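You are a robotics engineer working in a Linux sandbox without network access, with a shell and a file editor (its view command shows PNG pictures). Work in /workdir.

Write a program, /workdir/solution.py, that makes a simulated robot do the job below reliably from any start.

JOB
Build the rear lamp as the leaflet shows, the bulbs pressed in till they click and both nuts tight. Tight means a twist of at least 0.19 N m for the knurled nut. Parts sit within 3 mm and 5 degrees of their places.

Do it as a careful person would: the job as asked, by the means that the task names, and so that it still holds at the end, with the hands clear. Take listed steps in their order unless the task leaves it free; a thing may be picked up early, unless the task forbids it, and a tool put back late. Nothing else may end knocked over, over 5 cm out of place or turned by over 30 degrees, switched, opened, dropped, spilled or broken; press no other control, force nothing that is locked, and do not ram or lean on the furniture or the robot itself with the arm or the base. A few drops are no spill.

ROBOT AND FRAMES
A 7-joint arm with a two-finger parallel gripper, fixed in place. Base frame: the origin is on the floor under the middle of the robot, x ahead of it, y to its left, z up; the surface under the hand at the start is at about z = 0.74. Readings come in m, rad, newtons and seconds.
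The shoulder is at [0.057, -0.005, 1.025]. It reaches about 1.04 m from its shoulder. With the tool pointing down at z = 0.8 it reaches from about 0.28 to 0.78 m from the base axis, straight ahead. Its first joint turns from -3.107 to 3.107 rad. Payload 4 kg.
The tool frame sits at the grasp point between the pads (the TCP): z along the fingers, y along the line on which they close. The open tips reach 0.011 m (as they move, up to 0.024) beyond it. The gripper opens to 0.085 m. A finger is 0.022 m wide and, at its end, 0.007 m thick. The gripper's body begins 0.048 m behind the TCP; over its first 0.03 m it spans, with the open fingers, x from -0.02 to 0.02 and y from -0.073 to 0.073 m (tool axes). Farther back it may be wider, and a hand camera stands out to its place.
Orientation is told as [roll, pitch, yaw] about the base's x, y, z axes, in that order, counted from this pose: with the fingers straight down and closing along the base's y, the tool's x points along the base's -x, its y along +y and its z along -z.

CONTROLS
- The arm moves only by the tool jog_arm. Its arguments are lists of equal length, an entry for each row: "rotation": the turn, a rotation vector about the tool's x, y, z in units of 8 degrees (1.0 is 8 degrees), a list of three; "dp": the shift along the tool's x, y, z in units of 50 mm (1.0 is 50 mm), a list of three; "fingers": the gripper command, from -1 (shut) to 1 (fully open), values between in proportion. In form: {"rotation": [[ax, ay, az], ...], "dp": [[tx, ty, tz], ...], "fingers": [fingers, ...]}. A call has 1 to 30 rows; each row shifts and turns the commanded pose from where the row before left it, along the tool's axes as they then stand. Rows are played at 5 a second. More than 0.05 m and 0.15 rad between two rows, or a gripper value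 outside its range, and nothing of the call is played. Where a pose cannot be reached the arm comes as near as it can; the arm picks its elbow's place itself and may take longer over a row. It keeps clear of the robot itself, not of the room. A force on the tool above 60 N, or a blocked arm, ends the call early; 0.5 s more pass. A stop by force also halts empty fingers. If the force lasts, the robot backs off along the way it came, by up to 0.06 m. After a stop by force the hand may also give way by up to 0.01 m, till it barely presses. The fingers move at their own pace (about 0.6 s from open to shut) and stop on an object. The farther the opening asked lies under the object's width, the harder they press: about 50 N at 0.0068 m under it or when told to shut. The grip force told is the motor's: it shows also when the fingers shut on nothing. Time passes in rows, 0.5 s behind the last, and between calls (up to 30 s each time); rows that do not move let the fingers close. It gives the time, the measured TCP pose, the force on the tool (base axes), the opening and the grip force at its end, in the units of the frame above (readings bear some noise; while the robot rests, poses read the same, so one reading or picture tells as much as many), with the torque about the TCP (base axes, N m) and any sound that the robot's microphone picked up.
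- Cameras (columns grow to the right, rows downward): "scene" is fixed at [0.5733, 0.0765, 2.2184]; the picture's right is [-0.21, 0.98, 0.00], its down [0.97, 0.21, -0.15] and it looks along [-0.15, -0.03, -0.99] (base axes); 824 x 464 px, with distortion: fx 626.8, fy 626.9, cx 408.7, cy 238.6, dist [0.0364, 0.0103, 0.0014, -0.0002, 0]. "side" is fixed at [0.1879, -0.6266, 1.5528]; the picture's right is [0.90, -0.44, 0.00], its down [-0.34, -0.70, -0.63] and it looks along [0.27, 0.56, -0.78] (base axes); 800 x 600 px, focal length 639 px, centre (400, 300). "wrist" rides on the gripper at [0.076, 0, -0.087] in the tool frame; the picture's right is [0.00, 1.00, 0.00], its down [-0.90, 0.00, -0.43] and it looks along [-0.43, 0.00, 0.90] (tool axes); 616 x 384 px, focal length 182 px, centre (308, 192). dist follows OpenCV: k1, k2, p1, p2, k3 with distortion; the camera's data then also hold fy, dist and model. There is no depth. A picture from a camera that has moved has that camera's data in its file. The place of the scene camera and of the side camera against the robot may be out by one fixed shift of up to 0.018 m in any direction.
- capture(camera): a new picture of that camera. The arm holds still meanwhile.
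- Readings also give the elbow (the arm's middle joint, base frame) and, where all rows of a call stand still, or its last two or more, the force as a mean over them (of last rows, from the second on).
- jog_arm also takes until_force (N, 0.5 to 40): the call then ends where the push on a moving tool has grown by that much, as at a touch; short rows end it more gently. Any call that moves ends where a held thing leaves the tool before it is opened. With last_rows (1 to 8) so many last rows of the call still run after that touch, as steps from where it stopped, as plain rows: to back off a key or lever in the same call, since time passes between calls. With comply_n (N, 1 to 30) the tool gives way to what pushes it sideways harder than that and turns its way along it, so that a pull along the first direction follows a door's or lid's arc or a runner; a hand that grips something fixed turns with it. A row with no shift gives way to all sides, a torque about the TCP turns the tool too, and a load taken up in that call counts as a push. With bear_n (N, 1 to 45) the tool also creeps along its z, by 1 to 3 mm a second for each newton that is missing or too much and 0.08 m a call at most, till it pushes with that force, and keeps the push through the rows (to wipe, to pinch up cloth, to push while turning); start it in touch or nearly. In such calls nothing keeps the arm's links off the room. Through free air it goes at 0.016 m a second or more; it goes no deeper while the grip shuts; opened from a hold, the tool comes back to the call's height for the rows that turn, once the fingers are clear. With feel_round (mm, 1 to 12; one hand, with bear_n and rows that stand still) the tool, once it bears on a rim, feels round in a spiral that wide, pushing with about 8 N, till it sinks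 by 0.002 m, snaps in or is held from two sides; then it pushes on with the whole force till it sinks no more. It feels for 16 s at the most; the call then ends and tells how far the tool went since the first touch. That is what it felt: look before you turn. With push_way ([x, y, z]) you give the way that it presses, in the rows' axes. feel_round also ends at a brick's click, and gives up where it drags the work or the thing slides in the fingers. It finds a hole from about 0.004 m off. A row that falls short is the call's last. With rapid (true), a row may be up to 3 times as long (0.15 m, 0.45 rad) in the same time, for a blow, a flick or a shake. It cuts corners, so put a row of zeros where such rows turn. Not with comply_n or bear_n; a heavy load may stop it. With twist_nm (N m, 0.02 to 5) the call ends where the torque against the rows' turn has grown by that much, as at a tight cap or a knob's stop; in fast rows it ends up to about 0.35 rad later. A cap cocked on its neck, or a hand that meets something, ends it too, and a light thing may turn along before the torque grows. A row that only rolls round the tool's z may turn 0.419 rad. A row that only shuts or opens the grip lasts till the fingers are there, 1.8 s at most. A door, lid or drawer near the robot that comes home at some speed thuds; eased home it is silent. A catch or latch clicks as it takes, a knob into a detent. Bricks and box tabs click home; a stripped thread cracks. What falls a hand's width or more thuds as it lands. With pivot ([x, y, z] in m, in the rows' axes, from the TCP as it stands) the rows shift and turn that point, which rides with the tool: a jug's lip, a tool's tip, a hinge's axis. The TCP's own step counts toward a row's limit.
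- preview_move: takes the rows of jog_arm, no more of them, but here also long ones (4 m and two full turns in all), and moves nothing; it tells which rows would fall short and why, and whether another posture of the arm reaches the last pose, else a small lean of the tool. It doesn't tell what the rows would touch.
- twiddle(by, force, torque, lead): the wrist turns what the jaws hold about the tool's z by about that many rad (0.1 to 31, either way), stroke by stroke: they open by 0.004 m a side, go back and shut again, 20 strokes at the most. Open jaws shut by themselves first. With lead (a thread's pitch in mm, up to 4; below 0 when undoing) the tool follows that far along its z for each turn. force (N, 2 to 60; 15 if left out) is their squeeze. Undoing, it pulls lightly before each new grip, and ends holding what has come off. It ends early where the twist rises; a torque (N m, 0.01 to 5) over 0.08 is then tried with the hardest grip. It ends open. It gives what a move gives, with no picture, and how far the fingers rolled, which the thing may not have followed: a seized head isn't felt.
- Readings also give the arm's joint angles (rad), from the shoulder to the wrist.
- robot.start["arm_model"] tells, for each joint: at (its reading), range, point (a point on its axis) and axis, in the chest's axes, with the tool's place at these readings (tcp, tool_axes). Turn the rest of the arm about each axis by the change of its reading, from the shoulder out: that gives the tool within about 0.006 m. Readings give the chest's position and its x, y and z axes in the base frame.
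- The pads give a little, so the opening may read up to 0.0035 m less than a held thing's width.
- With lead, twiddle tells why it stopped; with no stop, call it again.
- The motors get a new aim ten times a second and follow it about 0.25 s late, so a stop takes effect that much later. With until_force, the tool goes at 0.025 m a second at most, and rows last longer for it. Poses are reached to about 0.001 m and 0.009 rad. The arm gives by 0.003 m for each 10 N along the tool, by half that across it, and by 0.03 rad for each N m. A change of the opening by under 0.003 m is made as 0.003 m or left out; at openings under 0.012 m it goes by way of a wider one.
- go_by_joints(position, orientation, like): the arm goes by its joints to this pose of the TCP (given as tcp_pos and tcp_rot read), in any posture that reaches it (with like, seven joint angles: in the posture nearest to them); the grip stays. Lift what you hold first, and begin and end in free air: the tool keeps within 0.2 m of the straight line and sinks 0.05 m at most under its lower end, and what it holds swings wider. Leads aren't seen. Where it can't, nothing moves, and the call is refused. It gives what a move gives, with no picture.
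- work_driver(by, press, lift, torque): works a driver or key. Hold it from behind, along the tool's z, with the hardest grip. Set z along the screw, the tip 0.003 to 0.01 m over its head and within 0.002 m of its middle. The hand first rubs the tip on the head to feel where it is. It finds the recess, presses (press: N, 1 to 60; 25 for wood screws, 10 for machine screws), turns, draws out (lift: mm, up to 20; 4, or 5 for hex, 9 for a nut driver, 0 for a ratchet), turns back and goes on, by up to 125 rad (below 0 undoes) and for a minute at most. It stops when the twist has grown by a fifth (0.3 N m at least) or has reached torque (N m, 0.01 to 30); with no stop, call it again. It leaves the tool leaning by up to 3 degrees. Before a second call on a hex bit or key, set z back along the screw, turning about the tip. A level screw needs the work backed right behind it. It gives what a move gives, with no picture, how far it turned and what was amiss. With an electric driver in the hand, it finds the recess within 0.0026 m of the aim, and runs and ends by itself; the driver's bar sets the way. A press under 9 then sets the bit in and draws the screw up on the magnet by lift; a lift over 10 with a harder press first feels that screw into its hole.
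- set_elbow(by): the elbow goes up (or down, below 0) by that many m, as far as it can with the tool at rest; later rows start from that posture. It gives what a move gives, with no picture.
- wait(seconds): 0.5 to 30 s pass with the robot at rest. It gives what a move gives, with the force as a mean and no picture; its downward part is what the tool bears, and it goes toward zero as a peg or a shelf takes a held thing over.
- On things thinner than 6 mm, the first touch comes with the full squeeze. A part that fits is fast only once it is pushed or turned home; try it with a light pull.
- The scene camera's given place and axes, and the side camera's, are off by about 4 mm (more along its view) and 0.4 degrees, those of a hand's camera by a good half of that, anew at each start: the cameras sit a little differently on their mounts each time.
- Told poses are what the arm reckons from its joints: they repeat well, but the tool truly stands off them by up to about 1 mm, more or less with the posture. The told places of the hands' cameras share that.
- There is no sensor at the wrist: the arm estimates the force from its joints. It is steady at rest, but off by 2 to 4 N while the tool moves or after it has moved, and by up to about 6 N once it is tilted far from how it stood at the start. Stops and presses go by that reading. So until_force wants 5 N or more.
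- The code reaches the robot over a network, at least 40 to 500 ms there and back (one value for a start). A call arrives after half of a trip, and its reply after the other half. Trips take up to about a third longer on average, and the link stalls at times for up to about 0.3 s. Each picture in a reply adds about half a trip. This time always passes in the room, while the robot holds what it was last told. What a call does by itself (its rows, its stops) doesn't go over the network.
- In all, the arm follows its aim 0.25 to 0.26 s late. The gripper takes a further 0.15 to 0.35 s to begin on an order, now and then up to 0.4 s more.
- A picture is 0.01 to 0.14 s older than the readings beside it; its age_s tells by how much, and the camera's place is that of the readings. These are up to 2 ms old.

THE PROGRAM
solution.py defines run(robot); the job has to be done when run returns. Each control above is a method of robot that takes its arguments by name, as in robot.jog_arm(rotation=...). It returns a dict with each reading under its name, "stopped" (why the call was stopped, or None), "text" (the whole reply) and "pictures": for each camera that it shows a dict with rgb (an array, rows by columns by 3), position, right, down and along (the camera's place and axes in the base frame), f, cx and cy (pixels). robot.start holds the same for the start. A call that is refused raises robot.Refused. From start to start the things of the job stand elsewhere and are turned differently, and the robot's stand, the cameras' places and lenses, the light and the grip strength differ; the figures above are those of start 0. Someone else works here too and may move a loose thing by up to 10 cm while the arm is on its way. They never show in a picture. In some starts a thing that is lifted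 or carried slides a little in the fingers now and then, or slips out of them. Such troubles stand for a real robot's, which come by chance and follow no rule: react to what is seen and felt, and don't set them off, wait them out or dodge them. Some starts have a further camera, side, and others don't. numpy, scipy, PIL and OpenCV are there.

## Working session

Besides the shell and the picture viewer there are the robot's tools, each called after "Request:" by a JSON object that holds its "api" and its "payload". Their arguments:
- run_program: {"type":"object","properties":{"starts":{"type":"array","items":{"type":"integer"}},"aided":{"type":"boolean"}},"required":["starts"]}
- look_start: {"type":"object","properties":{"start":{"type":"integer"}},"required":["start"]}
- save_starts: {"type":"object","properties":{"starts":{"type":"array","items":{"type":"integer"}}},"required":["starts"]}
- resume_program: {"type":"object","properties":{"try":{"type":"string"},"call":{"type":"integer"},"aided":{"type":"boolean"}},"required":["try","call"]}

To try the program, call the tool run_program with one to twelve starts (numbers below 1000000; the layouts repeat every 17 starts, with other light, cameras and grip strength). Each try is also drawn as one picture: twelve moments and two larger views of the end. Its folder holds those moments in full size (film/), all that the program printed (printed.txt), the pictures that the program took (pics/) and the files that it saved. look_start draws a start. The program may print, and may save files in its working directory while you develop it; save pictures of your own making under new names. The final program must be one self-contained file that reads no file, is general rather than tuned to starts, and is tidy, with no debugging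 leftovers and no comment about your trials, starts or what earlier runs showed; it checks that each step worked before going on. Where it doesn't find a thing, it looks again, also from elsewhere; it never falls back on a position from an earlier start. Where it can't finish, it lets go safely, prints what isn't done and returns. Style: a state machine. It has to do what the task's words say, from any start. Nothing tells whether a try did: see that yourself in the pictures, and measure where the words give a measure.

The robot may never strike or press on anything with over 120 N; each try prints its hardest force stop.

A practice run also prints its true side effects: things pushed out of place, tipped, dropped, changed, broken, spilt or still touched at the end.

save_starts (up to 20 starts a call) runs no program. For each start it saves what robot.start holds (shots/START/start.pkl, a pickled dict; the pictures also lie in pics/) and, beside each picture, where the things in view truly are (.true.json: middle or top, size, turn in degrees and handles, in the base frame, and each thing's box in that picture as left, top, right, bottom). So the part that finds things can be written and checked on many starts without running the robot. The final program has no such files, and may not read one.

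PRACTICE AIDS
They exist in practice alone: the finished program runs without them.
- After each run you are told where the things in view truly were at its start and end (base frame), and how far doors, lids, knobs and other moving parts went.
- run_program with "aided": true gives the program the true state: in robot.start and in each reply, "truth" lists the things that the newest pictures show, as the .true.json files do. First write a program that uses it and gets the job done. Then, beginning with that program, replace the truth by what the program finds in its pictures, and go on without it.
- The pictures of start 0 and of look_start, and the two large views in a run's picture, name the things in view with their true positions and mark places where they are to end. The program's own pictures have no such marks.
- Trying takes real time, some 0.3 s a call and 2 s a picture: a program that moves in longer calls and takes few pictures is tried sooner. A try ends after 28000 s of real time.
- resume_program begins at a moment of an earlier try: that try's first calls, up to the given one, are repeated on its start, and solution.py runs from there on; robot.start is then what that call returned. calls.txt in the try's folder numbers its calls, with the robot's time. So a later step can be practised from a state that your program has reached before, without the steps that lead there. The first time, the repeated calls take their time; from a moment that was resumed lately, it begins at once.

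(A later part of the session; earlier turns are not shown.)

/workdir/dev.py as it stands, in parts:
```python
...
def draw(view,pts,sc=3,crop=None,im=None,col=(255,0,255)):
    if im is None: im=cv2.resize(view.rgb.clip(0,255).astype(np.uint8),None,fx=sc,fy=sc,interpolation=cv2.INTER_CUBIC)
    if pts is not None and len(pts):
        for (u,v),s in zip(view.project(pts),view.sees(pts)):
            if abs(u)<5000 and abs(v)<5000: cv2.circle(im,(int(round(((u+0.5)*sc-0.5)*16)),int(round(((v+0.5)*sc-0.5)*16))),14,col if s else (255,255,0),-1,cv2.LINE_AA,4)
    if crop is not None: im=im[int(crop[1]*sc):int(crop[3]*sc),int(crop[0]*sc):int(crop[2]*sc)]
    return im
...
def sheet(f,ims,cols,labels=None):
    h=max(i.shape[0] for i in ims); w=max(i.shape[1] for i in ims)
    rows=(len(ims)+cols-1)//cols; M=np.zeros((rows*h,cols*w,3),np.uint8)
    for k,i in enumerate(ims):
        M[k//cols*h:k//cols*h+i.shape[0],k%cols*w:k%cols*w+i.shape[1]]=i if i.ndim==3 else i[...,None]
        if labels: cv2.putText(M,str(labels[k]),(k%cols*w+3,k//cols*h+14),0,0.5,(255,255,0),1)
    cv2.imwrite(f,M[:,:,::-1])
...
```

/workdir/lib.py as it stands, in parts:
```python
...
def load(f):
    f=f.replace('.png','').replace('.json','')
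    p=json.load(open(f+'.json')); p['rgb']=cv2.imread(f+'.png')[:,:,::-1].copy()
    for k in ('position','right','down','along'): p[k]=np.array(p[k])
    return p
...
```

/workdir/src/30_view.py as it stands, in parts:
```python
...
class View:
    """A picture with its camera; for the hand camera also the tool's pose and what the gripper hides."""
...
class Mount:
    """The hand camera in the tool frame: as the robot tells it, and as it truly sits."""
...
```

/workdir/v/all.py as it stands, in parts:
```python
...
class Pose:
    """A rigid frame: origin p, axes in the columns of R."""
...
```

```bash
cd /workdir; head -16 runs/006_start0/printed.txt | cut -c1-200; cat > shots.py <<'EOF'
import sys
from dev import *
def shots(run):
    out=[]
    for s in pickle.load(open(glob.glob(f'/workdir/runs/{int(run):03d}_*/shots.pkl')[0],'rb')):
        m=Mount(); m.true=Pose(s[3],s[4]); v=View(s[1],s[2],m); v.tag=s[0]; out.append(v)
    return out
if __name__=='__main__':
    V=shots(sys.argv[1]); print([(i,v.tag) for i,v in enumerate(V)])
    if len(sys.argv)>2:
        idx=eval(sys.argv[2]); crop=eval(sys.argv[3]); sc=float(sys.argv[4]); cols=int(sys.argv[5])
        sheet('v/a.png',[draw(V[i],None,sc,crop) for i in idx],cols,[f'{i} {V[i].tag}' for i in idx])
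EOF
python3 shots.py 6 "[4,7,8,-7,-3,-1]" "(100,0,516,310)" 1.4 3
```

```text
cal [ 0.0751 -0.0021 -0.0903] [-0.0005  0.0002 -0.0061] [0.4899 0.0495 0.7707] 1.573497142449427 0.9592326139088729
plate [0.4994 0.2547 0.7541] -0.03225814686553427 0.9808917197452229
before t 26.3 p [0.5305 0.2538 0.7708] err [ 0.1  0.  -0.3] [-1.  4. -4.] F [ 0.68  0.69 -0.04] T [0.0, 0.09, 0.16] w 0.0783 0.1 q [ 0.38  0.86 -0.19  1.51  0.2   0.79 -0.68] None 
grip t 28.4 p [0.5304 0.254  0.771 ] err [ 0.   0.2 -0.1] [-1.  4. -2.] F [0.31 0.51 0.8 ] T [-0.11, -0.07, 0.16] w 0.0581 49.9 q [ 0.38  0.86 -0.19  1.52  0.2   0.79 -0.68] None 
lifted t 31.4 p [0.5303 0.2542 0.8014] err [-0.1  0.4  0.3] [-1.  4. -4.] F [ 0.64  1.43 -1.74] T [-0.27, 0.02, 0.1] w 0.0581 49.2 q [ 0.38  0.81 -0.2   1.5   0.19  0.86 -0.67] None 
held [ 0.2754 -0.2173  0.635 ] [ 0.7725 -2.5522 -1.5825] 0.8829787234042553 [0.1602 0.2216 0.4917 8.7255 6.1545 2.3427]
housing [0.4902 0.0496 0.7708] 1.5733983527905955 1.0 [0.1144 0.3603 0.3901 0.01   0.01   3.2449]
over [-0.0157 -0.1415 -0.2239] [ 0.0954  1.8396 -0.7007] 0.9 err [[-0.55, -0.65, -0.45], [-0.63, -0.65, 0.86]]
over [ 0.048  -0.0395 -0.1253] [ 0.1459  1.4753 -0.4065] 0.91 err [[0.26, 0.56, 0.26], [0.02, 0.56, -0.41]]
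over [ 0.0152 -0.0033 -0.0716] [ 0.1384  0.8422 -0.0867] 0.91 err [[0.26, 0.58, 0.22], [0.02, 0.58, -0.23]]
over [-0.0215  0.0176  0.0283] [ 0.1197 -0.5401  0.1865] 0.89 err [[-0.63, -0.66, -0.68], [-0.74, -0.66, 0.72]]
over [ 0.0213 -0.0539  0.0072] [ 0.1928 -0.0112 -0.5472] 0.93 err [[0.52, -0.58, 1.08], [0.32, -0.58, 0.14]]
thread t 55.6 p [0.4894 0.0816 0.8172] err [-0.8  0.6  0.6] [-5.  2. -5.] F [-0.3  1.7  0.9] T [-0.35, -0.11, 0.22] w 0.0581 49.3 q [-0.2   0.7  -0.59  1.84  0.54  0.77  0.89] None 
down t 60.4 p [0.4896 0.0814 0.7913] err [0. 0. 0.] [-5.  2. -5.] F [-0.1  0.3  0.5] T [-0.2, 0.08, 0.04] w 0.0581 50.0 q [-0.18  0.74 -0.55  1.86  0.58  0.71  0.86] stopped in row 11: the force on th
     {'stopped in row 11': "the force on the tool changed by as much as was asked; the commanded pose now lies on the row's line, as far along as the tool got"}
down [0.4292 0.3457 3.774 ] [-0.0017  0.0038  1.5726] 0.7446808510638298
[(0, 'cal'), (1, 'cal'), (2, 'cal'), (3, 'gasket'), (4, 'beside'), (5, 'over'), (6, 'over'), (7, 'over'), (8, 'over'), (9, 'over'), (10, 'threaded'), (11, 'down'), (12, 'done'), (13, 'reflector'), (14, 'beside'), (15, 'over'), (16, 'over'), (17, 'over'), (18, 'threaded'), (19, 'down'), (20, 'done')]
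```

View /workdir/v/a.png

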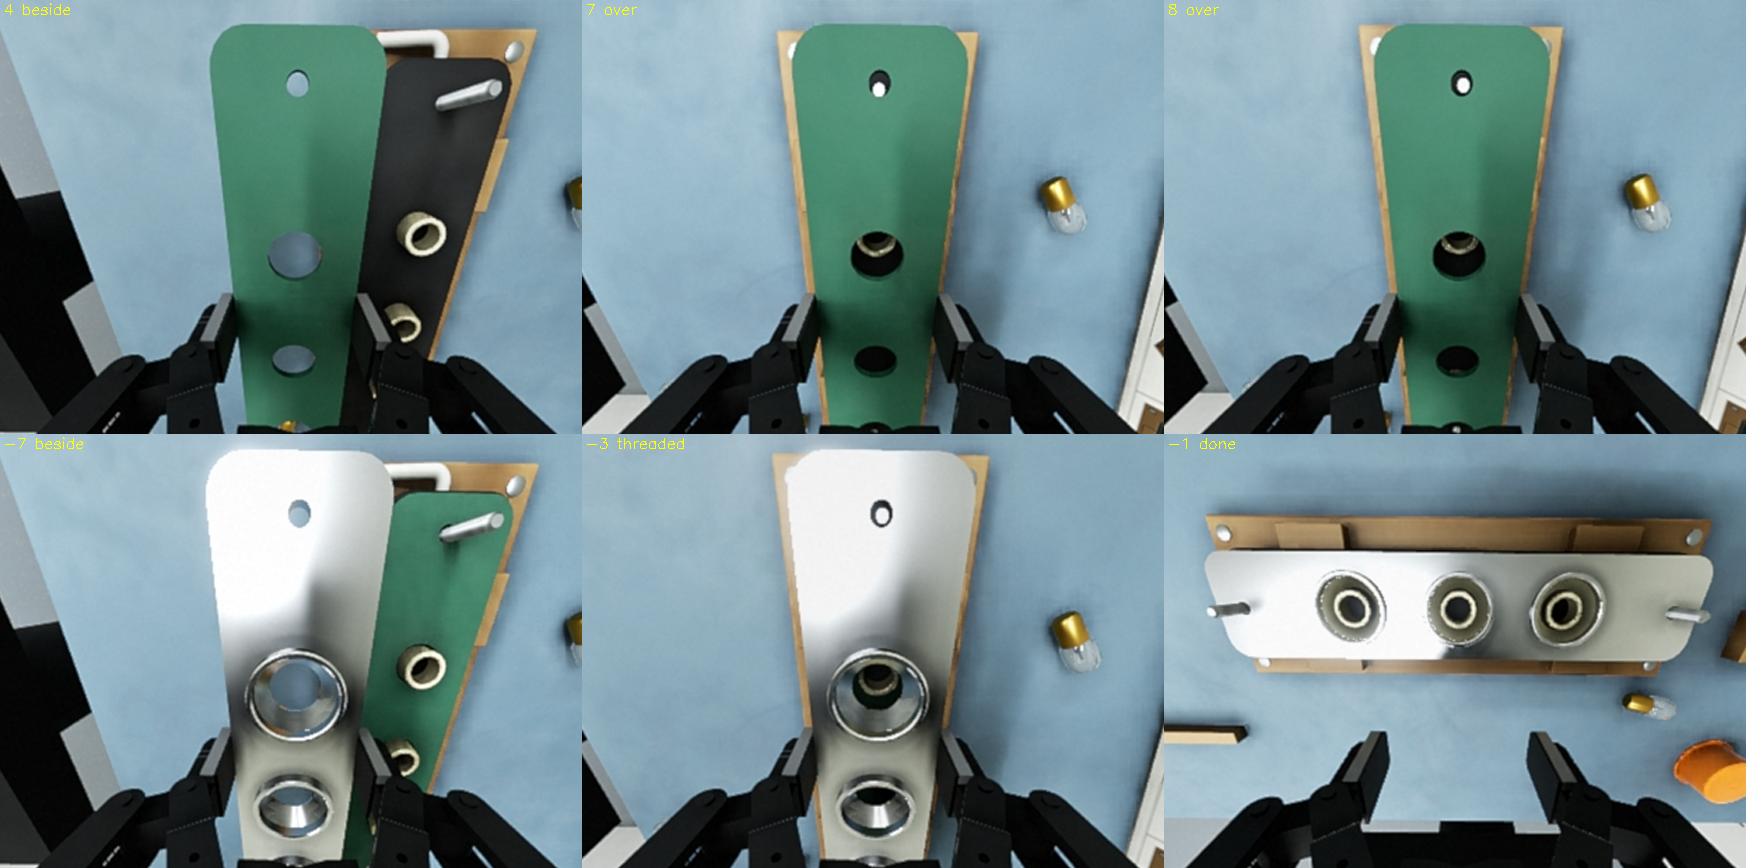

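```bash
cd /workdir && ls && cat build.sh && cat src/00_head.py src/10_geometry.py src/20_arm.py
```

```text
__pycache__
build.sh
dev.py
exp
lib.py
mont.py
pics
runs
shots
shots.py
solution.py
src
start0
t1.py
t2.py
t3.py
t4.py
t5.py
v
#!/bin/bash
# build.sh extra... : concatenates src/*.py and the extra files into solution.py
cd /workdir; cat src/*.py "$@" > solution.py; python3 -m py_compile solution.py
"""Builds the rear lamp: gasket, reflector, bulbs, lenses, bezel, nuts."""
import copy
import math

import cv2
import numpy as np
from scipy.spatial.transform import Rotation

# ---------------------------------------------------------------- geometry

UP = np.array([0.0, 0.0, 1.0])
TOOL_DOWN = np.diag([-1.0, 1.0, -1.0])


def vec(*values):
    return np.array(values, float)


def norm(v):
    return float(np.linalg.norm(v))


def unit(v):
    return np.asarray(v, float) / max(norm(v), 1e-12)


def flat(v):
    return vec(v[0], v[1], 0.0)


def heading(angle):
    return vec(math.cos(angle), math.sin(angle), 0.0)


def bearing(v):
    return math.atan2(v[1], v[0])


def wrap(angle):
    return (angle + math.pi) % (2 * math.pi) - math.pi


def turn(rotvec):
    """Rotation matrix of a rotation vector."""
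    return cv2.Rodrigues(np.asarray(rotvec, float).reshape(3, 1))[0]


def turn_of(matrix):
    """Rotation vector of a rotation matrix."""
    return Rotation.from_matrix(matrix).as_rotvec()


def swing(a, b):
    """The smallest rotation vector that takes direction a to direction b."""
    axis = np.cross(a, b)
    return unit(axis) * math.atan2(norm(axis), float(np.dot(a, b)))


class Pose:
    """A rigid frame: origin p, axes in the columns of R."""

    def __init__(self, p=(0.0, 0.0, 0.0), R=None):
        self.p = np.array(p, float)
        self.R = np.eye(3) if R is None else np.array(R, float)

    def __matmul__(self, other):
        return Pose(self.p + self.R @ other.p, self.R @ other.R)

    def __call__(self, points):
        return np.asarray(points, float) @ self.R.T + self.p

    def inv(self):
        return Pose(-self.R.T @ self.p, self.R.T)

    def shifted(self, by):
        return Pose(self.p + by, self.R)

    def raised(self, by):
        return self.shifted(UP * by)

    def at_height(self, z):
        return self.raised(z - self.p[2])

    def nudged(self, x):
        """Shifted by x[:3] and turned by x[3:], both in its own axes."""
        return self @ Pose(x[:3], turn(x[3:6]))

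    @property
    def yaw(self):
        return bearing(self.R[:, 0])

    @property
    def tilt(self):
        return math.acos(min(1.0, abs(self.R[2, 2])))


def upright(p, yaw=0.0):
    return Pose(p, turn(UP * yaw))


def tool_axes(yaw, pitch=0.0, roll=0.0):
    """Tool axes; a positive pitch points the fingers towards the heading yaw, with the camera below."""
    return turn(UP * yaw) @ turn([roll, 0, 0]) @ turn([0, -pitch, 0]) @ TOOL_DOWN


# ---------------------------------------------------------------- the arm

OPEN = 0.085
ROW_SHIFT, ROW_TURN, MAX_ROWS = 0.05, math.radians(8), 30


def tip_reach(width):
    """How far the finger tips stand beyond the TCP at this opening."""
    return math.sqrt(0.0571 ** 2 - (width / 2 - 0.0049) ** 2) - 0.0327


class Trouble(Exception):
    """A step did not work; the state machine decides what to do about it."""


class Kinematics:
    """The arm's joints, from the model that the robot gives."""

    def __init__(self, start):
        model = start["arm_model"]
        chest = Pose(start["chest position"], np.array(start["chest axes"]).T)
        self.at = np.array(model["at"])
        self.low, self.high = np.array(model["range"]).T
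        self.points = chest(model["point"])
        self.axes = np.array([unit(chest.R @ a) for a in model["axis"]])
        self.tool = chest @ Pose(model["tcp"], Rotation.from_matrix(np.array(model["tool_axes"]).T).as_matrix())
        self.shoulder = vec(*self.points[0, :2], self.points[1, 2])
        self.upper = norm(self.points[3] - self.points[1])
        self.fore = norm(self.points[5] - self.points[3])
        self.hand = norm(self.tool.p - self.points[5])

    def forward(self, q):
        """The tool's pose, and each joint's point and axis."""
        R, p = np.eye(3), np.zeros(3)
        points, axes = np.empty((7, 3)), np.empty((7, 3))
        for i in range(7):
            points[i], axes[i] = R @ self.points[i] + p, R @ self.axes[i]
            R = R @ turn(self.axes[i] * (q[i] - self.at[i]))
            p = points[i] - R @ self.points[i]
        return Pose(p, R) @ self.tool, points, axes

    def slack(self, pose):
        """How much farther the wrist could stretch at this pose, in m."""
        return self.upper + self.fore - norm(pose.p - self.hand * pose.R[:, 2] - self.shoulder)

    def solve(self, pose, q, keep_elbow_up=False):
        """The joint angles next to q that reach the pose, limits aside; None if there are none."""
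        q = np.array(q, float)
        for _ in range(40):
            now, points, axes = self.forward(q)
            error = np.r_[pose.p - now.p, 0.3 * turn_of(pose.R @ now.R.T)]
            if norm(error) < 3e-4:
                return q
            J = np.vstack([np.cross(axes, now.p - points).T, 0.3 * axes.T])
            if keep_elbow_up:
                J[:, 2] = 0
            step = J.T @ np.linalg.solve(J @ J.T + 1e-4 * np.eye(6), error)
            q += step * min(1.0, 0.4 / max(np.abs(step).max(), 1e-9))
        return None

    def posture(self, pose):
        """The elbow-up joint angles for a pose; None if it is out of reach."""
        wrist = pose.p - self.hand * pose.R[:, 2] - self.shoulder
        a, b, c = self.upper, self.fore, norm(wrist)
        if not 0.25 < c < a + b - 0.002:
            return None
        lift = math.acos(wrist[2] / c) - math.acos((a * a + c * c - b * b) / (2 * a * c))
        bend = math.pi - math.acos((a * a + b * b - c * c) / (2 * a * b))
        q = vec(bearing(wrist), lift, 0, bend, 0, 0, 0)
        straight, _, axes = self.forward(q)
        ahead, side = straight.R[:, 2], axes[5]
        q[5] = norm(swing(ahead, pose.R[:, 2]))
        q[4] = swing(side, unit(np.cross(ahead, pose.R[:, 2]))) @ axes[4]
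        bent, _, axes = self.forward(q)
        q[6] = turn_of(pose.R @ bent.R.T) @ axes[6]
        return self.solve(pose, q, keep_elbow_up=True)

    def margin(self, q):
        """The least distance of any joint from its ends, in rad."""
        return -1.0 if q is None else float(np.minimum(q - self.low, self.high - q).min())

    def ease(self, pose):
        """Above 0 where the pose is well within reach and away from a straight wrist; 1 is ample."""
        q = self.posture(pose)
        if q is None:
            return -1.0
        return min(1.0, (self.slack(pose) - 0.008) / 0.04, (self.margin(q) - 0.15) / 0.35, (abs(q[5]) - 0.3) / 0.3)

    def follow(self, path, q):
        """The least joint margin along a path of poses."""
        least = math.inf
        for pose in path:
            q = self.solve(pose, q)
            if q is None:
                return -1.0
            least = min(least, self.margin(q))
        return least


def line(a, b, shift=0.04, angle=0.12, extra_turns=0):
    """Poses from a to b, a row apart; the lean and the turn about the vertical change evenly."""
    leans = [swing(-UP, pose.R[:, 2]) for pose in (a, b)]
    yaws = [bearing((turn(-lean) @ pose.R @ TOOL_DOWN)[:, 0]) for lean, pose in zip(leans, (a, b))]
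    spin = wrap(yaws[1] - yaws[0]) + 2 * math.pi * extra_turns
    rows = max(1, math.ceil(norm(b.p - a.p) / shift), math.ceil((abs(spin) + norm(leans[1] - leans[0])) / angle))
    return [Pose(a.p + (b.p - a.p) * t,
                 turn(leans[0] + (leans[1] - leans[0]) * t) @ turn(UP * (yaws[0] + spin * t)) @ TOOL_DOWN)
            for t in np.arange(1, rows + 1) / rows]


class Arm:
    """Moves the tool to poses in the base frame and keeps the last readings."""

    def __init__(self, robot):
        self.robot = robot
        self.kin = Kinematics(robot.start)
        self.opening = robot.start["width"]
        self.heard = ""
        self.read(robot.start)
        self.aim = self.pose

    def read(self, reply):
        self.reply = reply
        self.pose = Pose(reply["tcp_pos"], Rotation.from_euler("xyz", reply["tcp_rot"]).as_matrix() @ TOOL_DOWN)
        self.joints = np.array(reply["joint angles"])
        self.width = reply["width"]
        self.force = np.array(reply.get("mean force", reply["wrist_force"]))
        self.stopped = reply["stopped"]
        self.heard += " ".join(row for row in reply["text"].splitlines() if "sound" in row or "heard" in row)

    def call(self, name, **arguments):
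        """Runs a control that leaves the aim where the tool ends."""
        self.read(getattr(self.robot, name)(**arguments))
        self.aim = self.pose

    def play(self, path, **options):
        """Plays poses as rows; False if the robot stopped early."""
        fingers = float(np.clip(2 * self.opening / OPEN - 1, -1, 1))
        for first in range(0, len(path), MAX_ROWS):
            rows = path[first:first + MAX_ROWS]
            steps = [a.inv() @ b for a, b in zip([self.aim] + rows, rows)]
            self.read(self.robot.jog_arm(rotation=[(turn_of(s.R) / ROW_TURN).tolist() for s in steps],
                                         dp=[(s.p / ROW_SHIFT).tolist() for s in steps],
                                         fingers=[fingers] * len(steps), **options))
            self.aim = rows[-1]
            if self.stopped:
                self.aim = Pose(self.pose.p, min(rows, key=lambda row: norm(row.p - self.pose.p)).R)
            if norm(turn_of(self.aim.R.T @ self.pose.R)) > 0.03 or norm(self.aim.p - self.pose.p) > 0.02:
                self.aim = self.pose
            if self.stopped:
                return False
        return True

    def reached(self, goal, within=0.004):
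        return norm(goal.p - self.pose.p) < within and norm(turn_of(goal.R.T @ self.pose.R)) < 10 * within

    def move(self, goal, shift=0.04, **options):
        """A straight move; False if it was stopped."""
        return self.play(line(self.aim, goal, shift), **options)

    def settle(self, goal, within=0.0005, tries=3):
        """Takes out what is left between the measured pose and a goal close by."""
        for _ in range(tries):
            shift, spin = goal.p - self.pose.p, turn_of(goal.R @ self.pose.R.T)
            if norm(shift) < within and norm(spin) < 12 * within:
                break
            self.move(Pose(self.aim.p + 0.8 * shift, turn(0.7 * spin) @ self.aim.R))
        self.aim = Pose(goal.p, self.aim.R) if self.reached(goal, 0.0015) else self.aim

    def grip(self, opening):
        self.opening = opening
        self.play([self.aim])

    def rest(self, seconds=0.5):
        self.read(self.robot.wait(seconds=seconds))

    def travel(self, goal, height, shift=0.04):
        """Goes up to a height, across and down to the goal, turning the way that the joints allow."""
        start = self.aim.at_height(max(self.aim.p[2], min(height, self.aim.p[2] + 0.5)))
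        over = goal.at_height(max(goal.p[2], height))
        rise = line(self.aim, start, shift) if start.p[2] > self.aim.p[2] + 1e-3 else []
        sink = line(over, goal, shift) if over.p[2] > goal.p[2] + 1e-3 else []
        ways = sorted((line(start, over, shift, extra_turns=k) for k in (0, 1, -1)), key=len)
        floor = min(0.1, self.kin.margin(self.joints) - 0.02)
        way = next((w for w in ways if self.kin.follow(rise + w + sink, self.joints) > floor), None)
        if way is not None and not self.play(rise + way + sink) and "force" in self.stopped:
            raise Trouble("the hand met something on its way")
        if not self.reached(goal, 0.012):
            self.repose(over)
            self.move(goal, shift)
        if not self.reached(goal, 0.0015):
            self.aim = self.pose
            self.move(goal)
        if not self.reached(goal, 0.006):
            raise Trouble("a pose could not be reached")

    def repose(self, goal):
        """Goes by the joints into the elbow-up posture, high above the bench."""
        high = goal.at_height(max(goal.p[2], 0.98))
        q = self.kin.posture(high)
        if self.kin.margin(q) <= 0:
            high, q = goal, self.kin.posture(goal)
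        if self.kin.margin(q) <= 0:
            raise Trouble("a pose is out of reach")
        if self.aim.p[2] < 0.98:
            self.move(self.aim.at_height(0.98))
        angles = Rotation.from_matrix(high.R @ TOOL_DOWN).as_euler("xyz")
        try:
            self.call("go_by_joints", position=high.p.tolist(), orientation=angles.tolist(), like=q.tolist())
        except self.robot.Refused as refusal:
            raise Trouble(f"no way by the joints: {refusal}") from None
        self.aim = high if self.reached(high) else self.pose
```

```bash
cd /workdir && cat src/30_view.py src/40_parts.py
```

```text
# ---------------------------------------------------------------- pictures and edge fitting

CAMERA_AT = vec(0.0757, 0.0, -0.0856)


def box_corners(xs, ys, zs):
    return np.array([(x, y, z) for x in xs for y in ys for z in zs])


def hand_hulls(width):
    """Convex pieces of the gripper in the tool frame, as the hand camera sees them."""
    tip, y = tip_reach(width), width / 2
    pad = box_corners((-0.011, 0.011), (y, y + 0.0075), (tip, tip - 0.038))
    back = np.vstack([box_corners((-0.008, 0.008), (y + 0.004, y + 0.011), (tip - 0.01,)),
                      box_corners((-0.0135, 0.0135), (y + 0.001, y + 0.021), (tip - 0.036, tip - 0.052))])
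    links = np.vstack([box_corners((-0.0195, 0.0195), (y + 0.001, y + 0.016), (tip - 0.04,)),
                       box_corners((-0.0195, 0.0195), (y + 0.016, y + 0.033), (tip - 0.047,)),
                       box_corners((-0.0195, 0.0195), (0.004, 0.075), (-0.085,))])
    body = box_corners((-0.03, 0.03), (-0.03, 0.03), (-0.05, -0.085))
    return [body] + [piece * (1, side, 1) for piece in (pad, back, links) for side in (1, -1)]


class View:
    """A picture with its camera; for the hand camera also the tool's pose and what the gripper hides."""

    def __init__(self, picture, width=None, mount=None):
        self.rgb = np.asarray(picture["rgb"], np.float32)
        self.size = vec(self.rgb.shape[1], self.rgb.shape[0])
        self.focal = vec(picture["f"], picture.get("fy", picture["f"]))
        self.centre = vec(picture["cx"], picture["cy"]) - 0.5
        self.distortion = picture.get("dist")
        axes = np.array([picture["right"], picture["down"], picture["along"]]).T
        self.told = Pose(picture["position"], Rotation.from_matrix(axes).as_matrix())
        self.camera = self.told
        self.width = width
        self.open = np.ones(self.rgb.shape[:2], np.uint8)
        if mount is not None:
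            self.tool = self.told @ mount.told.inv()
            self.camera = self.tool @ mount.true
            for hull in hand_hulls(width):
                self.hide(self.tool(hull))

    def project(self, points, camera=None):
        camera = camera or self.camera
        local = (np.asarray(points, float) - camera.p) @ camera.R
        xy = local[..., :2] / np.maximum(local[..., 2:], 1e-3)
        if self.distortion is not None:
            k1, k2, p1, p2, k3 = self.distortion
            x, y = xy[..., 0], xy[..., 1]
            r2 = np.minimum(x * x + y * y, 4.0)
            gain = 1 + r2 * (k1 + r2 * (k2 + r2 * k3))
            xy = np.stack([x * gain + 2 * p1 * x * y + p2 * (r2 + 2 * x * x),
                           y * gain + p1 * (r2 + 2 * y * y) + 2 * p2 * x * y], -1)
        return xy * self.focal + self.centre

    def hide(self, points, grow=2):
        """Leaves the outline of a convex body out of all later measurements."""
        hull = cv2.convexHull(np.clip(self.project(points), -4000, 4000).round().astype(np.int32))
        cv2.fillConvexPoly(self.open, hull, 0)
        cv2.polylines(self.open, [hull], True, 0, 2 * grow - 1)

    def unmasked(self):
        twin = copy.copy(self)
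        twin.open = np.ones_like(self.open)
        return twin

    def sample(self, image, pixels, how=cv2.INTER_LINEAR):
        pixels = np.clip(pixels, -100, 10000).astype(np.float32)
        grid = pixels.reshape(len(pixels), -1, 2)
        values = cv2.remap(image, grid[..., 0], grid[..., 1], how, borderMode=cv2.BORDER_CONSTANT)
        return values.reshape(pixels.shape[:-1] + image.shape[2:])

    def sees(self, points):
        return self.sample(self.open, self.project(points), cv2.INTER_NEAREST) > 0

    def find_edges(self, points, tangents, reach):
        """Looks across each model edge for a change of colour: its pixel, its normal and its strength."""
        at = self.project(points)
        along = self.project(points + 1e-4 * tangents) - at
        along /= np.maximum(np.linalg.norm(along, axis=1, keepdims=True), 1e-9)
        normal = np.stack([-along[:, 1], along[:, 0]], 1)
        offsets = np.arange(-reach - 1, reach + 1.01, 0.25)
        across = at[:, None] + offsets[None, :, None] * normal[:, None]
        profile = sum(self.sample(self.rgb, across + side * along[:, None], cv2.INTER_CUBIC) for side in (-0.7, 0, 0.7))
        slope = np.linalg.norm(profile[:, 4:] - profile[:, :-4], axis=2) / 3
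        offsets = offsets[2:-2]
        peak = (slope[:, 1:-1] >= slope[:, :-2]) & (slope[:, 1:-1] >= slope[:, 2:])
        merit = np.sqrt(slope[:, 1:-1]) * np.exp(-0.5 * (offsets[1:-1] / (0.9 * reach)) ** 2) * peak
        best, rows = merit.argmax(1) + 1, np.arange(len(at))
        left, top, right = (slope[rows, best + k] for k in (-1, 0, 1))
        offset = offsets[best] + 0.125 * (left - right) / np.minimum(left - 2 * top + right, -1e-6)
        seen = self.sample(self.open, across[:, ::4], cv2.INTER_NEAREST).min(1) > 0
        return at + np.clip(offset, -reach, reach)[:, None] * normal, normal, top * (merit.max(1) > 0), seen


class Mount:
    """The hand camera in the tool frame: as the robot tells it, and as it truly sits."""

    def __init__(self):
        lean = math.asin(0.4305)
        along = vec(-math.sin(lean), 0, math.cos(lean))
        self.told = Pose(CAMERA_AT, np.array([[0, 1, 0], np.cross(along, [0, 1, 0]), along]).T)
        self.true = self.told


class Edges:
    """Points on a model's edges, in its own frame, with their tangents."""

    def __init__(self, *pieces):
        self.points = np.vstack([piece[0] for piece in pieces])
        self.tangents = np.vstack([piece[1] for piece in pieces])


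def ring(centre, radius, count):
    """A level circle: points, tangents and outward normals."""
    angles = (np.arange(count) + 0.5) * 2 * math.pi / count
    out = np.stack([np.cos(angles), np.sin(angles), np.zeros(count)], 1)
    return np.array(centre) + radius * out, np.cross(UP, out), out


def only(piece, keep):
    return tuple(part[keep] for part in piece)


def facing(piece, eye):
    """Which points of a rim have their wall turned towards the eye."""
    return np.einsum("ij,ij->i", eye - piece[0], piece[2]) > 0


def flanks(centre, radius, low, high, eye, count):
    """The two outlines of an upright cylinder."""
    towards = flat(eye - np.array(centre))
    angle = math.acos(min(1.0, radius / max(norm(towards), 1e-6)))
    points = [flat(centre) + radius * heading(bearing(towards) + side * angle) + UP * z
              for side in (1, -1) for z in np.linspace(low, high, count)]
    return np.array(points), np.repeat([UP, -UP], count, axis=0)


class Fit:
    """The result of matching a model to pictures."""

    def __init__(self, x, share, count, spread):
        self.x, self.share, self.count, self.spread = x, share, count, spread


def fit_edges(items, sigma, reaches=(6, 3, 1.5, 1.5), least=10.0):
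    """Finds the parameters x, with the prior spreads sigma, that lay model edges on picture edges.

    Each item is (view, model, place): model(eye) gives the edges seen from a point, and place(x) gives
    the model's pose and the camera's (None for the view's own).
    """
    sigma = np.array(sigma, float)
    x = np.zeros(len(sigma))
    for reach in reaches:
        matches, seen_count = [], 0
        for view, model, place in items:
            pose, camera = place(x)
            back = view.camera @ (camera or view.camera).inv() @ pose
            edges = model(back.inv()(view.camera.p))
            pixels, normals, strength, seen = view.find_edges(back(edges.points), edges.tangents @ back.R.T, reach)
            good = seen & (strength > least)
            seen_count += int(seen.sum())
            matches.append((view, place, edges.points[good], pixels[good], normals[good]))

        def misses(u):
            parts = []
            for view, place, points, pixels, normals in matches:
                pose, camera = place(u * sigma)
                parts.append(np.einsum("ij,ij->i", view.project(pose(points), camera) - pixels, normals))
            return np.concatenate(parts)

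        u, scale = x / sigma, max(0.35, reach / 4)
        for _ in range(4):
            miss = misses(u)
            slopes = np.stack([(misses(u + 1e-3 * e) - miss) * 1e3 for e in np.eye(len(u))], 1)
            for _ in range(3):
                weight = 1 / (1 + (miss / scale) ** 2) / (3 * scale) ** 2
                information = slopes.T @ (slopes * weight[:, None]) + np.eye(len(u))
                step = -np.linalg.solve(information, slopes.T @ (weight * miss) + u)
                u, miss = u + step, miss + slopes @ step
        x = u * sigma
    count = int((np.abs(misses(u)) < 0.7).sum())
    return Fit(x, count / max(seen_count, 1), count, np.sqrt(np.diag(np.linalg.inv(information))) * sigma)


# ---------------------------------------------------------------- the kit
# Each part's frame sits in the middle of its underside, z up; a plate's x runs along it.
# The housing's frame sits in the middle of its top face, x towards the amber end.

PITCH, STUD_X, STUD_R, STUD_TOP = 0.062, 0.125, 0.003, 0.036
SOCKET_TOP, HOUSING_TOP = 0.014, 0.032
PLATE_HALF = vec(0.14, 0.029)
LENS_R, LENS_TOP, FLANGE_R, FLANGE_TOP = 0.023, 0.032, 0.0265, 0.002
NUT_R, NUT_TOP = 0.013, 0.017
CAP_R, CAP_TOP, GLASS_R, BULB_TOP = 0.0072, 0.018, 0.009, 0.038
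BULB_LIES = math.radians(85)


def rounded_rectangle(half, corner, z):
    """The rim of a plate: points, tangents and outward normals."""
    points, normals = [], []
    for side in (1, -1):
        for x in np.linspace(-1, 1, 45) * (half[0] - corner):
            points.append((x, side * half[1], z))
            normals.append((0, side, 0))
        for y in np.linspace(-1, 1, 8) * (half[1] - corner):
            points.append((side * half[0], y, z))
            normals.append((side, 0, 0))
        for angle in (0.3, 0.8, 1.3, -0.3, -0.8, -1.3):
            out = heading(angle) * (side, 1, 1)
            points.append(vec(*((half - corner) * np.sign(out[:2])), z) + corner * out)
            normals.append(out)
    return np.array(points), np.cross(UP, normals), np.array(normals, float)


def lathe(profile, centre=(0, 0, 0)):
    """Points on a turned body, from its (radius, height) profile."""
    return np.vstack([ring(vec(*centre) + UP * z, radius, 48)[0] for radius, z in profile])


def outline(body, eye, count):
    """The outline of a convex body as seen from the eye."""
    look = turn(swing(UP, unit(body.mean(0) - eye)))
    local = (body - eye) @ look
    image = (1000 * local[:, :2] / local[:, 2:]).astype(np.float32)
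    corners = cv2.convexHull(image, returnPoints=False).ravel()
    corners = np.r_[corners, corners[0]]
    ends = np.r_[0, np.cumsum(np.linalg.norm(np.diff(image[corners], axis=0), axis=1))]
    at = (np.arange(count) + 0.5) * ends[-1] / count
    piece = np.searchsorted(ends, at) - 1
    steps = np.diff(body[corners], axis=0)[piece]
    part = (at - ends[piece]) / (ends[piece + 1] - ends[piece])
    return body[corners][piece] + steps * part[:, None], steps / np.linalg.norm(steps, axis=1, keepdims=True)


def clean_rim(rim, eye):
    """The stretches of a top rim that hide their wall, so that they make one edge only."""
    sight = eye - rim[0]
    return only(rim, np.einsum("ij,ij->i", sight, rim[2]) < 0.04 * np.linalg.norm(sight, axis=1))


def hole(centre, radius, count):
    points, tangents, out = ring(centre, radius, count)
    return points, tangents, -out


def socket_edges(eye):
    rims = [(ring((x, 0, SOCKET_TOP), 0.0107, 24), hole((x, 0, SOCKET_TOP), 0.0075, 24)) for x in (-PITCH, 0, PITCH)]
    return [clean_rim(outer, eye) for outer, _ in rims] + [inner for _, inner in rims]


def stud_edges(eye, low):
    return [flanks((x, 0, 0), STUD_R, low, STUD_TOP - 0.003, eye, 8) for x in (-STUD_X, STUD_X)
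            if norm(flat(eye) - (x, 0, 0)) > 0.3 * eye[2]]


def housing_edges(eye):
    rim = rounded_rectangle(vec(0.1428, 0.0318), 0.0144, 0.0)
    return Edges(clean_rim(rim, eye), *socket_edges(eye), *stud_edges(eye, 0.008))


def pad_edges(width):
    """The edges of the pads' inner faces, in the tool frame."""
    tip = tip_reach(width)
    ends = [(x, side * width / 2, tip) for side in (1, -1) for x in np.linspace(-0.008, 0.006, 8)]
    backs = [(-0.0107, side * width / 2, tip - z) for side in (1, -1) for z in np.linspace(0.004, 0.03, 12)]
    return Edges((np.array(ends), np.tile([1.0, 0, 0], (len(ends), 1))), (np.array(backs), np.tile(UP, (len(backs), 1))))


class Plate:
    """A flat part with three windows and a stud hole at each end."""

    width = 2 * PLATE_HALF[1]

    def __init__(self, name, thickness, window, seat, collar=0.0):
        self.name, self.thickness, self.window, self.seat, self.collar = name, thickness, window, seat, collar
        self.body = box_corners(*[(-h, h) for h in PLATE_HALF], (0, thickness + collar))

    def edges(self, eye):
        top = self.thickness
        pieces = [clean_rim(rounded_rectangle(PLATE_HALF, 0.0123, top), eye)]
        pieces += [ring((x, 0, top), 0.0033, 12) for x in (-STUD_X, STUD_X)]
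        pieces += [clean_rim(hole((x, 0, top + self.collar), self.window, 36), eye) for x in (-PITCH, 0, PITCH)]
        return Edges(*pieces)


class Lens:
    width = 2 * LENS_R
    dome = lathe([(LENS_R, FLANGE_TOP), (LENS_R, LENS_TOP - 0.002), (LENS_R - 0.0017, LENS_TOP - 0.0003)])
    body = np.vstack([dome, lathe([(FLANGE_R, 0), (FLANGE_R, FLANGE_TOP)])])

    def __init__(self, colour, x):
        self.name, self.colour, self.x = colour + " lens", colour, x

    def edges(self, eye):
        dome = outline(self.dome, eye, 64)
        top, flange = ring((0, 0, LENS_TOP - 0.001), LENS_R - 0.0004, 48), ring((0, 0, FLANGE_TOP), FLANGE_R, 48)
        return Edges(only(dome, dome[0][:, 2] > 0.012), only(top, facing(top, eye)), only(flange, facing(flange, eye)))


class Nut:
    name, width = "nut", 2 * NUT_R
    body = lathe([(NUT_R, 0), (NUT_R, NUT_TOP)])

    def edges(self, eye):
        return Edges(ring((0, 0, NUT_TOP - 0.0005), NUT_R - 0.0001, 40), ring((0, 0, NUT_TOP), 0.003, 20))


class Bulb:
    name, width = "bulb", 2 * GLASS_R
    cap = lathe([(CAP_R - 0.0015, 0), (CAP_R, 0.0018), (CAP_R, CAP_TOP)])
    glass = lathe([(CAP_R, CAP_TOP), (GLASS_R, CAP_TOP + 0.004), (GLASS_R, BULB_TOP - 0.004), (0.006, BULB_TOP)])
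    body = np.vstack([cap, glass])

    def edges(self, eye):
        cap, glass = outline(self.cap, eye, 56), outline(self.glass, eye, 24)
        neck = ring((0, 0, CAP_TOP), CAP_R, 24)
        return Edges(only(cap, cap[0][:, 2] < CAP_TOP - 0.001), only(neck, facing(neck, eye)),
                     only(glass, glass[0][:, 2] > CAP_TOP + 0.003))


GASKET = Plate("gasket", 0.004, 0.0118, seat=0.0)
REFLECTOR = Plate("reflector", 0.010, 0.0175, seat=0.004, collar=0.006)
BEZEL = Plate("bezel", 0.006, 0.0238, seat=0.016)
LENSES = [Lens("amber", PITCH), Lens("red", 0.0), Lens("white", -PITCH)]
NUT, BULB = Nut(), Bulb()


def fit_pose(views, model, guess, sigma, reaches=(6, 3, 1.5, 1.5)):
    """Refines a pose in one or more views; sigma tells how far it may shift and turn in its own axes."""
    fit = fit_edges([(view, model, lambda x: (guess.nudged(x), None)) for view in views], sigma, reaches)
    return guess.nudged(fit.x), fit


def calibrate(views, mount, housing):
    """Finds the hand camera's true seat and the housing together, from the housing and the open fingers."""
    def seat(x):
        return Pose(mount.true.p + x[:3], turn(x[3:6]) @ mount.true.R)

    def housing_at(x):
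        return housing.nudged(vec(*x[6:9], 0, 0, x[9]))

    items = []
    for view in views:
        bare = view.unmasked()
        items.append((view, housing_edges, lambda x, view=view: (housing_at(x), view.tool @ seat(x))))
        items.append((bare, lambda eye, view=view: pad_edges(view.width),
                      lambda x, view=view: (view.tool, view.tool @ seat(x))))
    fit = fit_edges(items, [0.004] * 3 + [0.007] * 3 + [0.006] * 3 + [0.04], (8, 6, 4, 2, 1.5, 1.5))
    return seat(fit.x), housing_at(fit.x), fit
```

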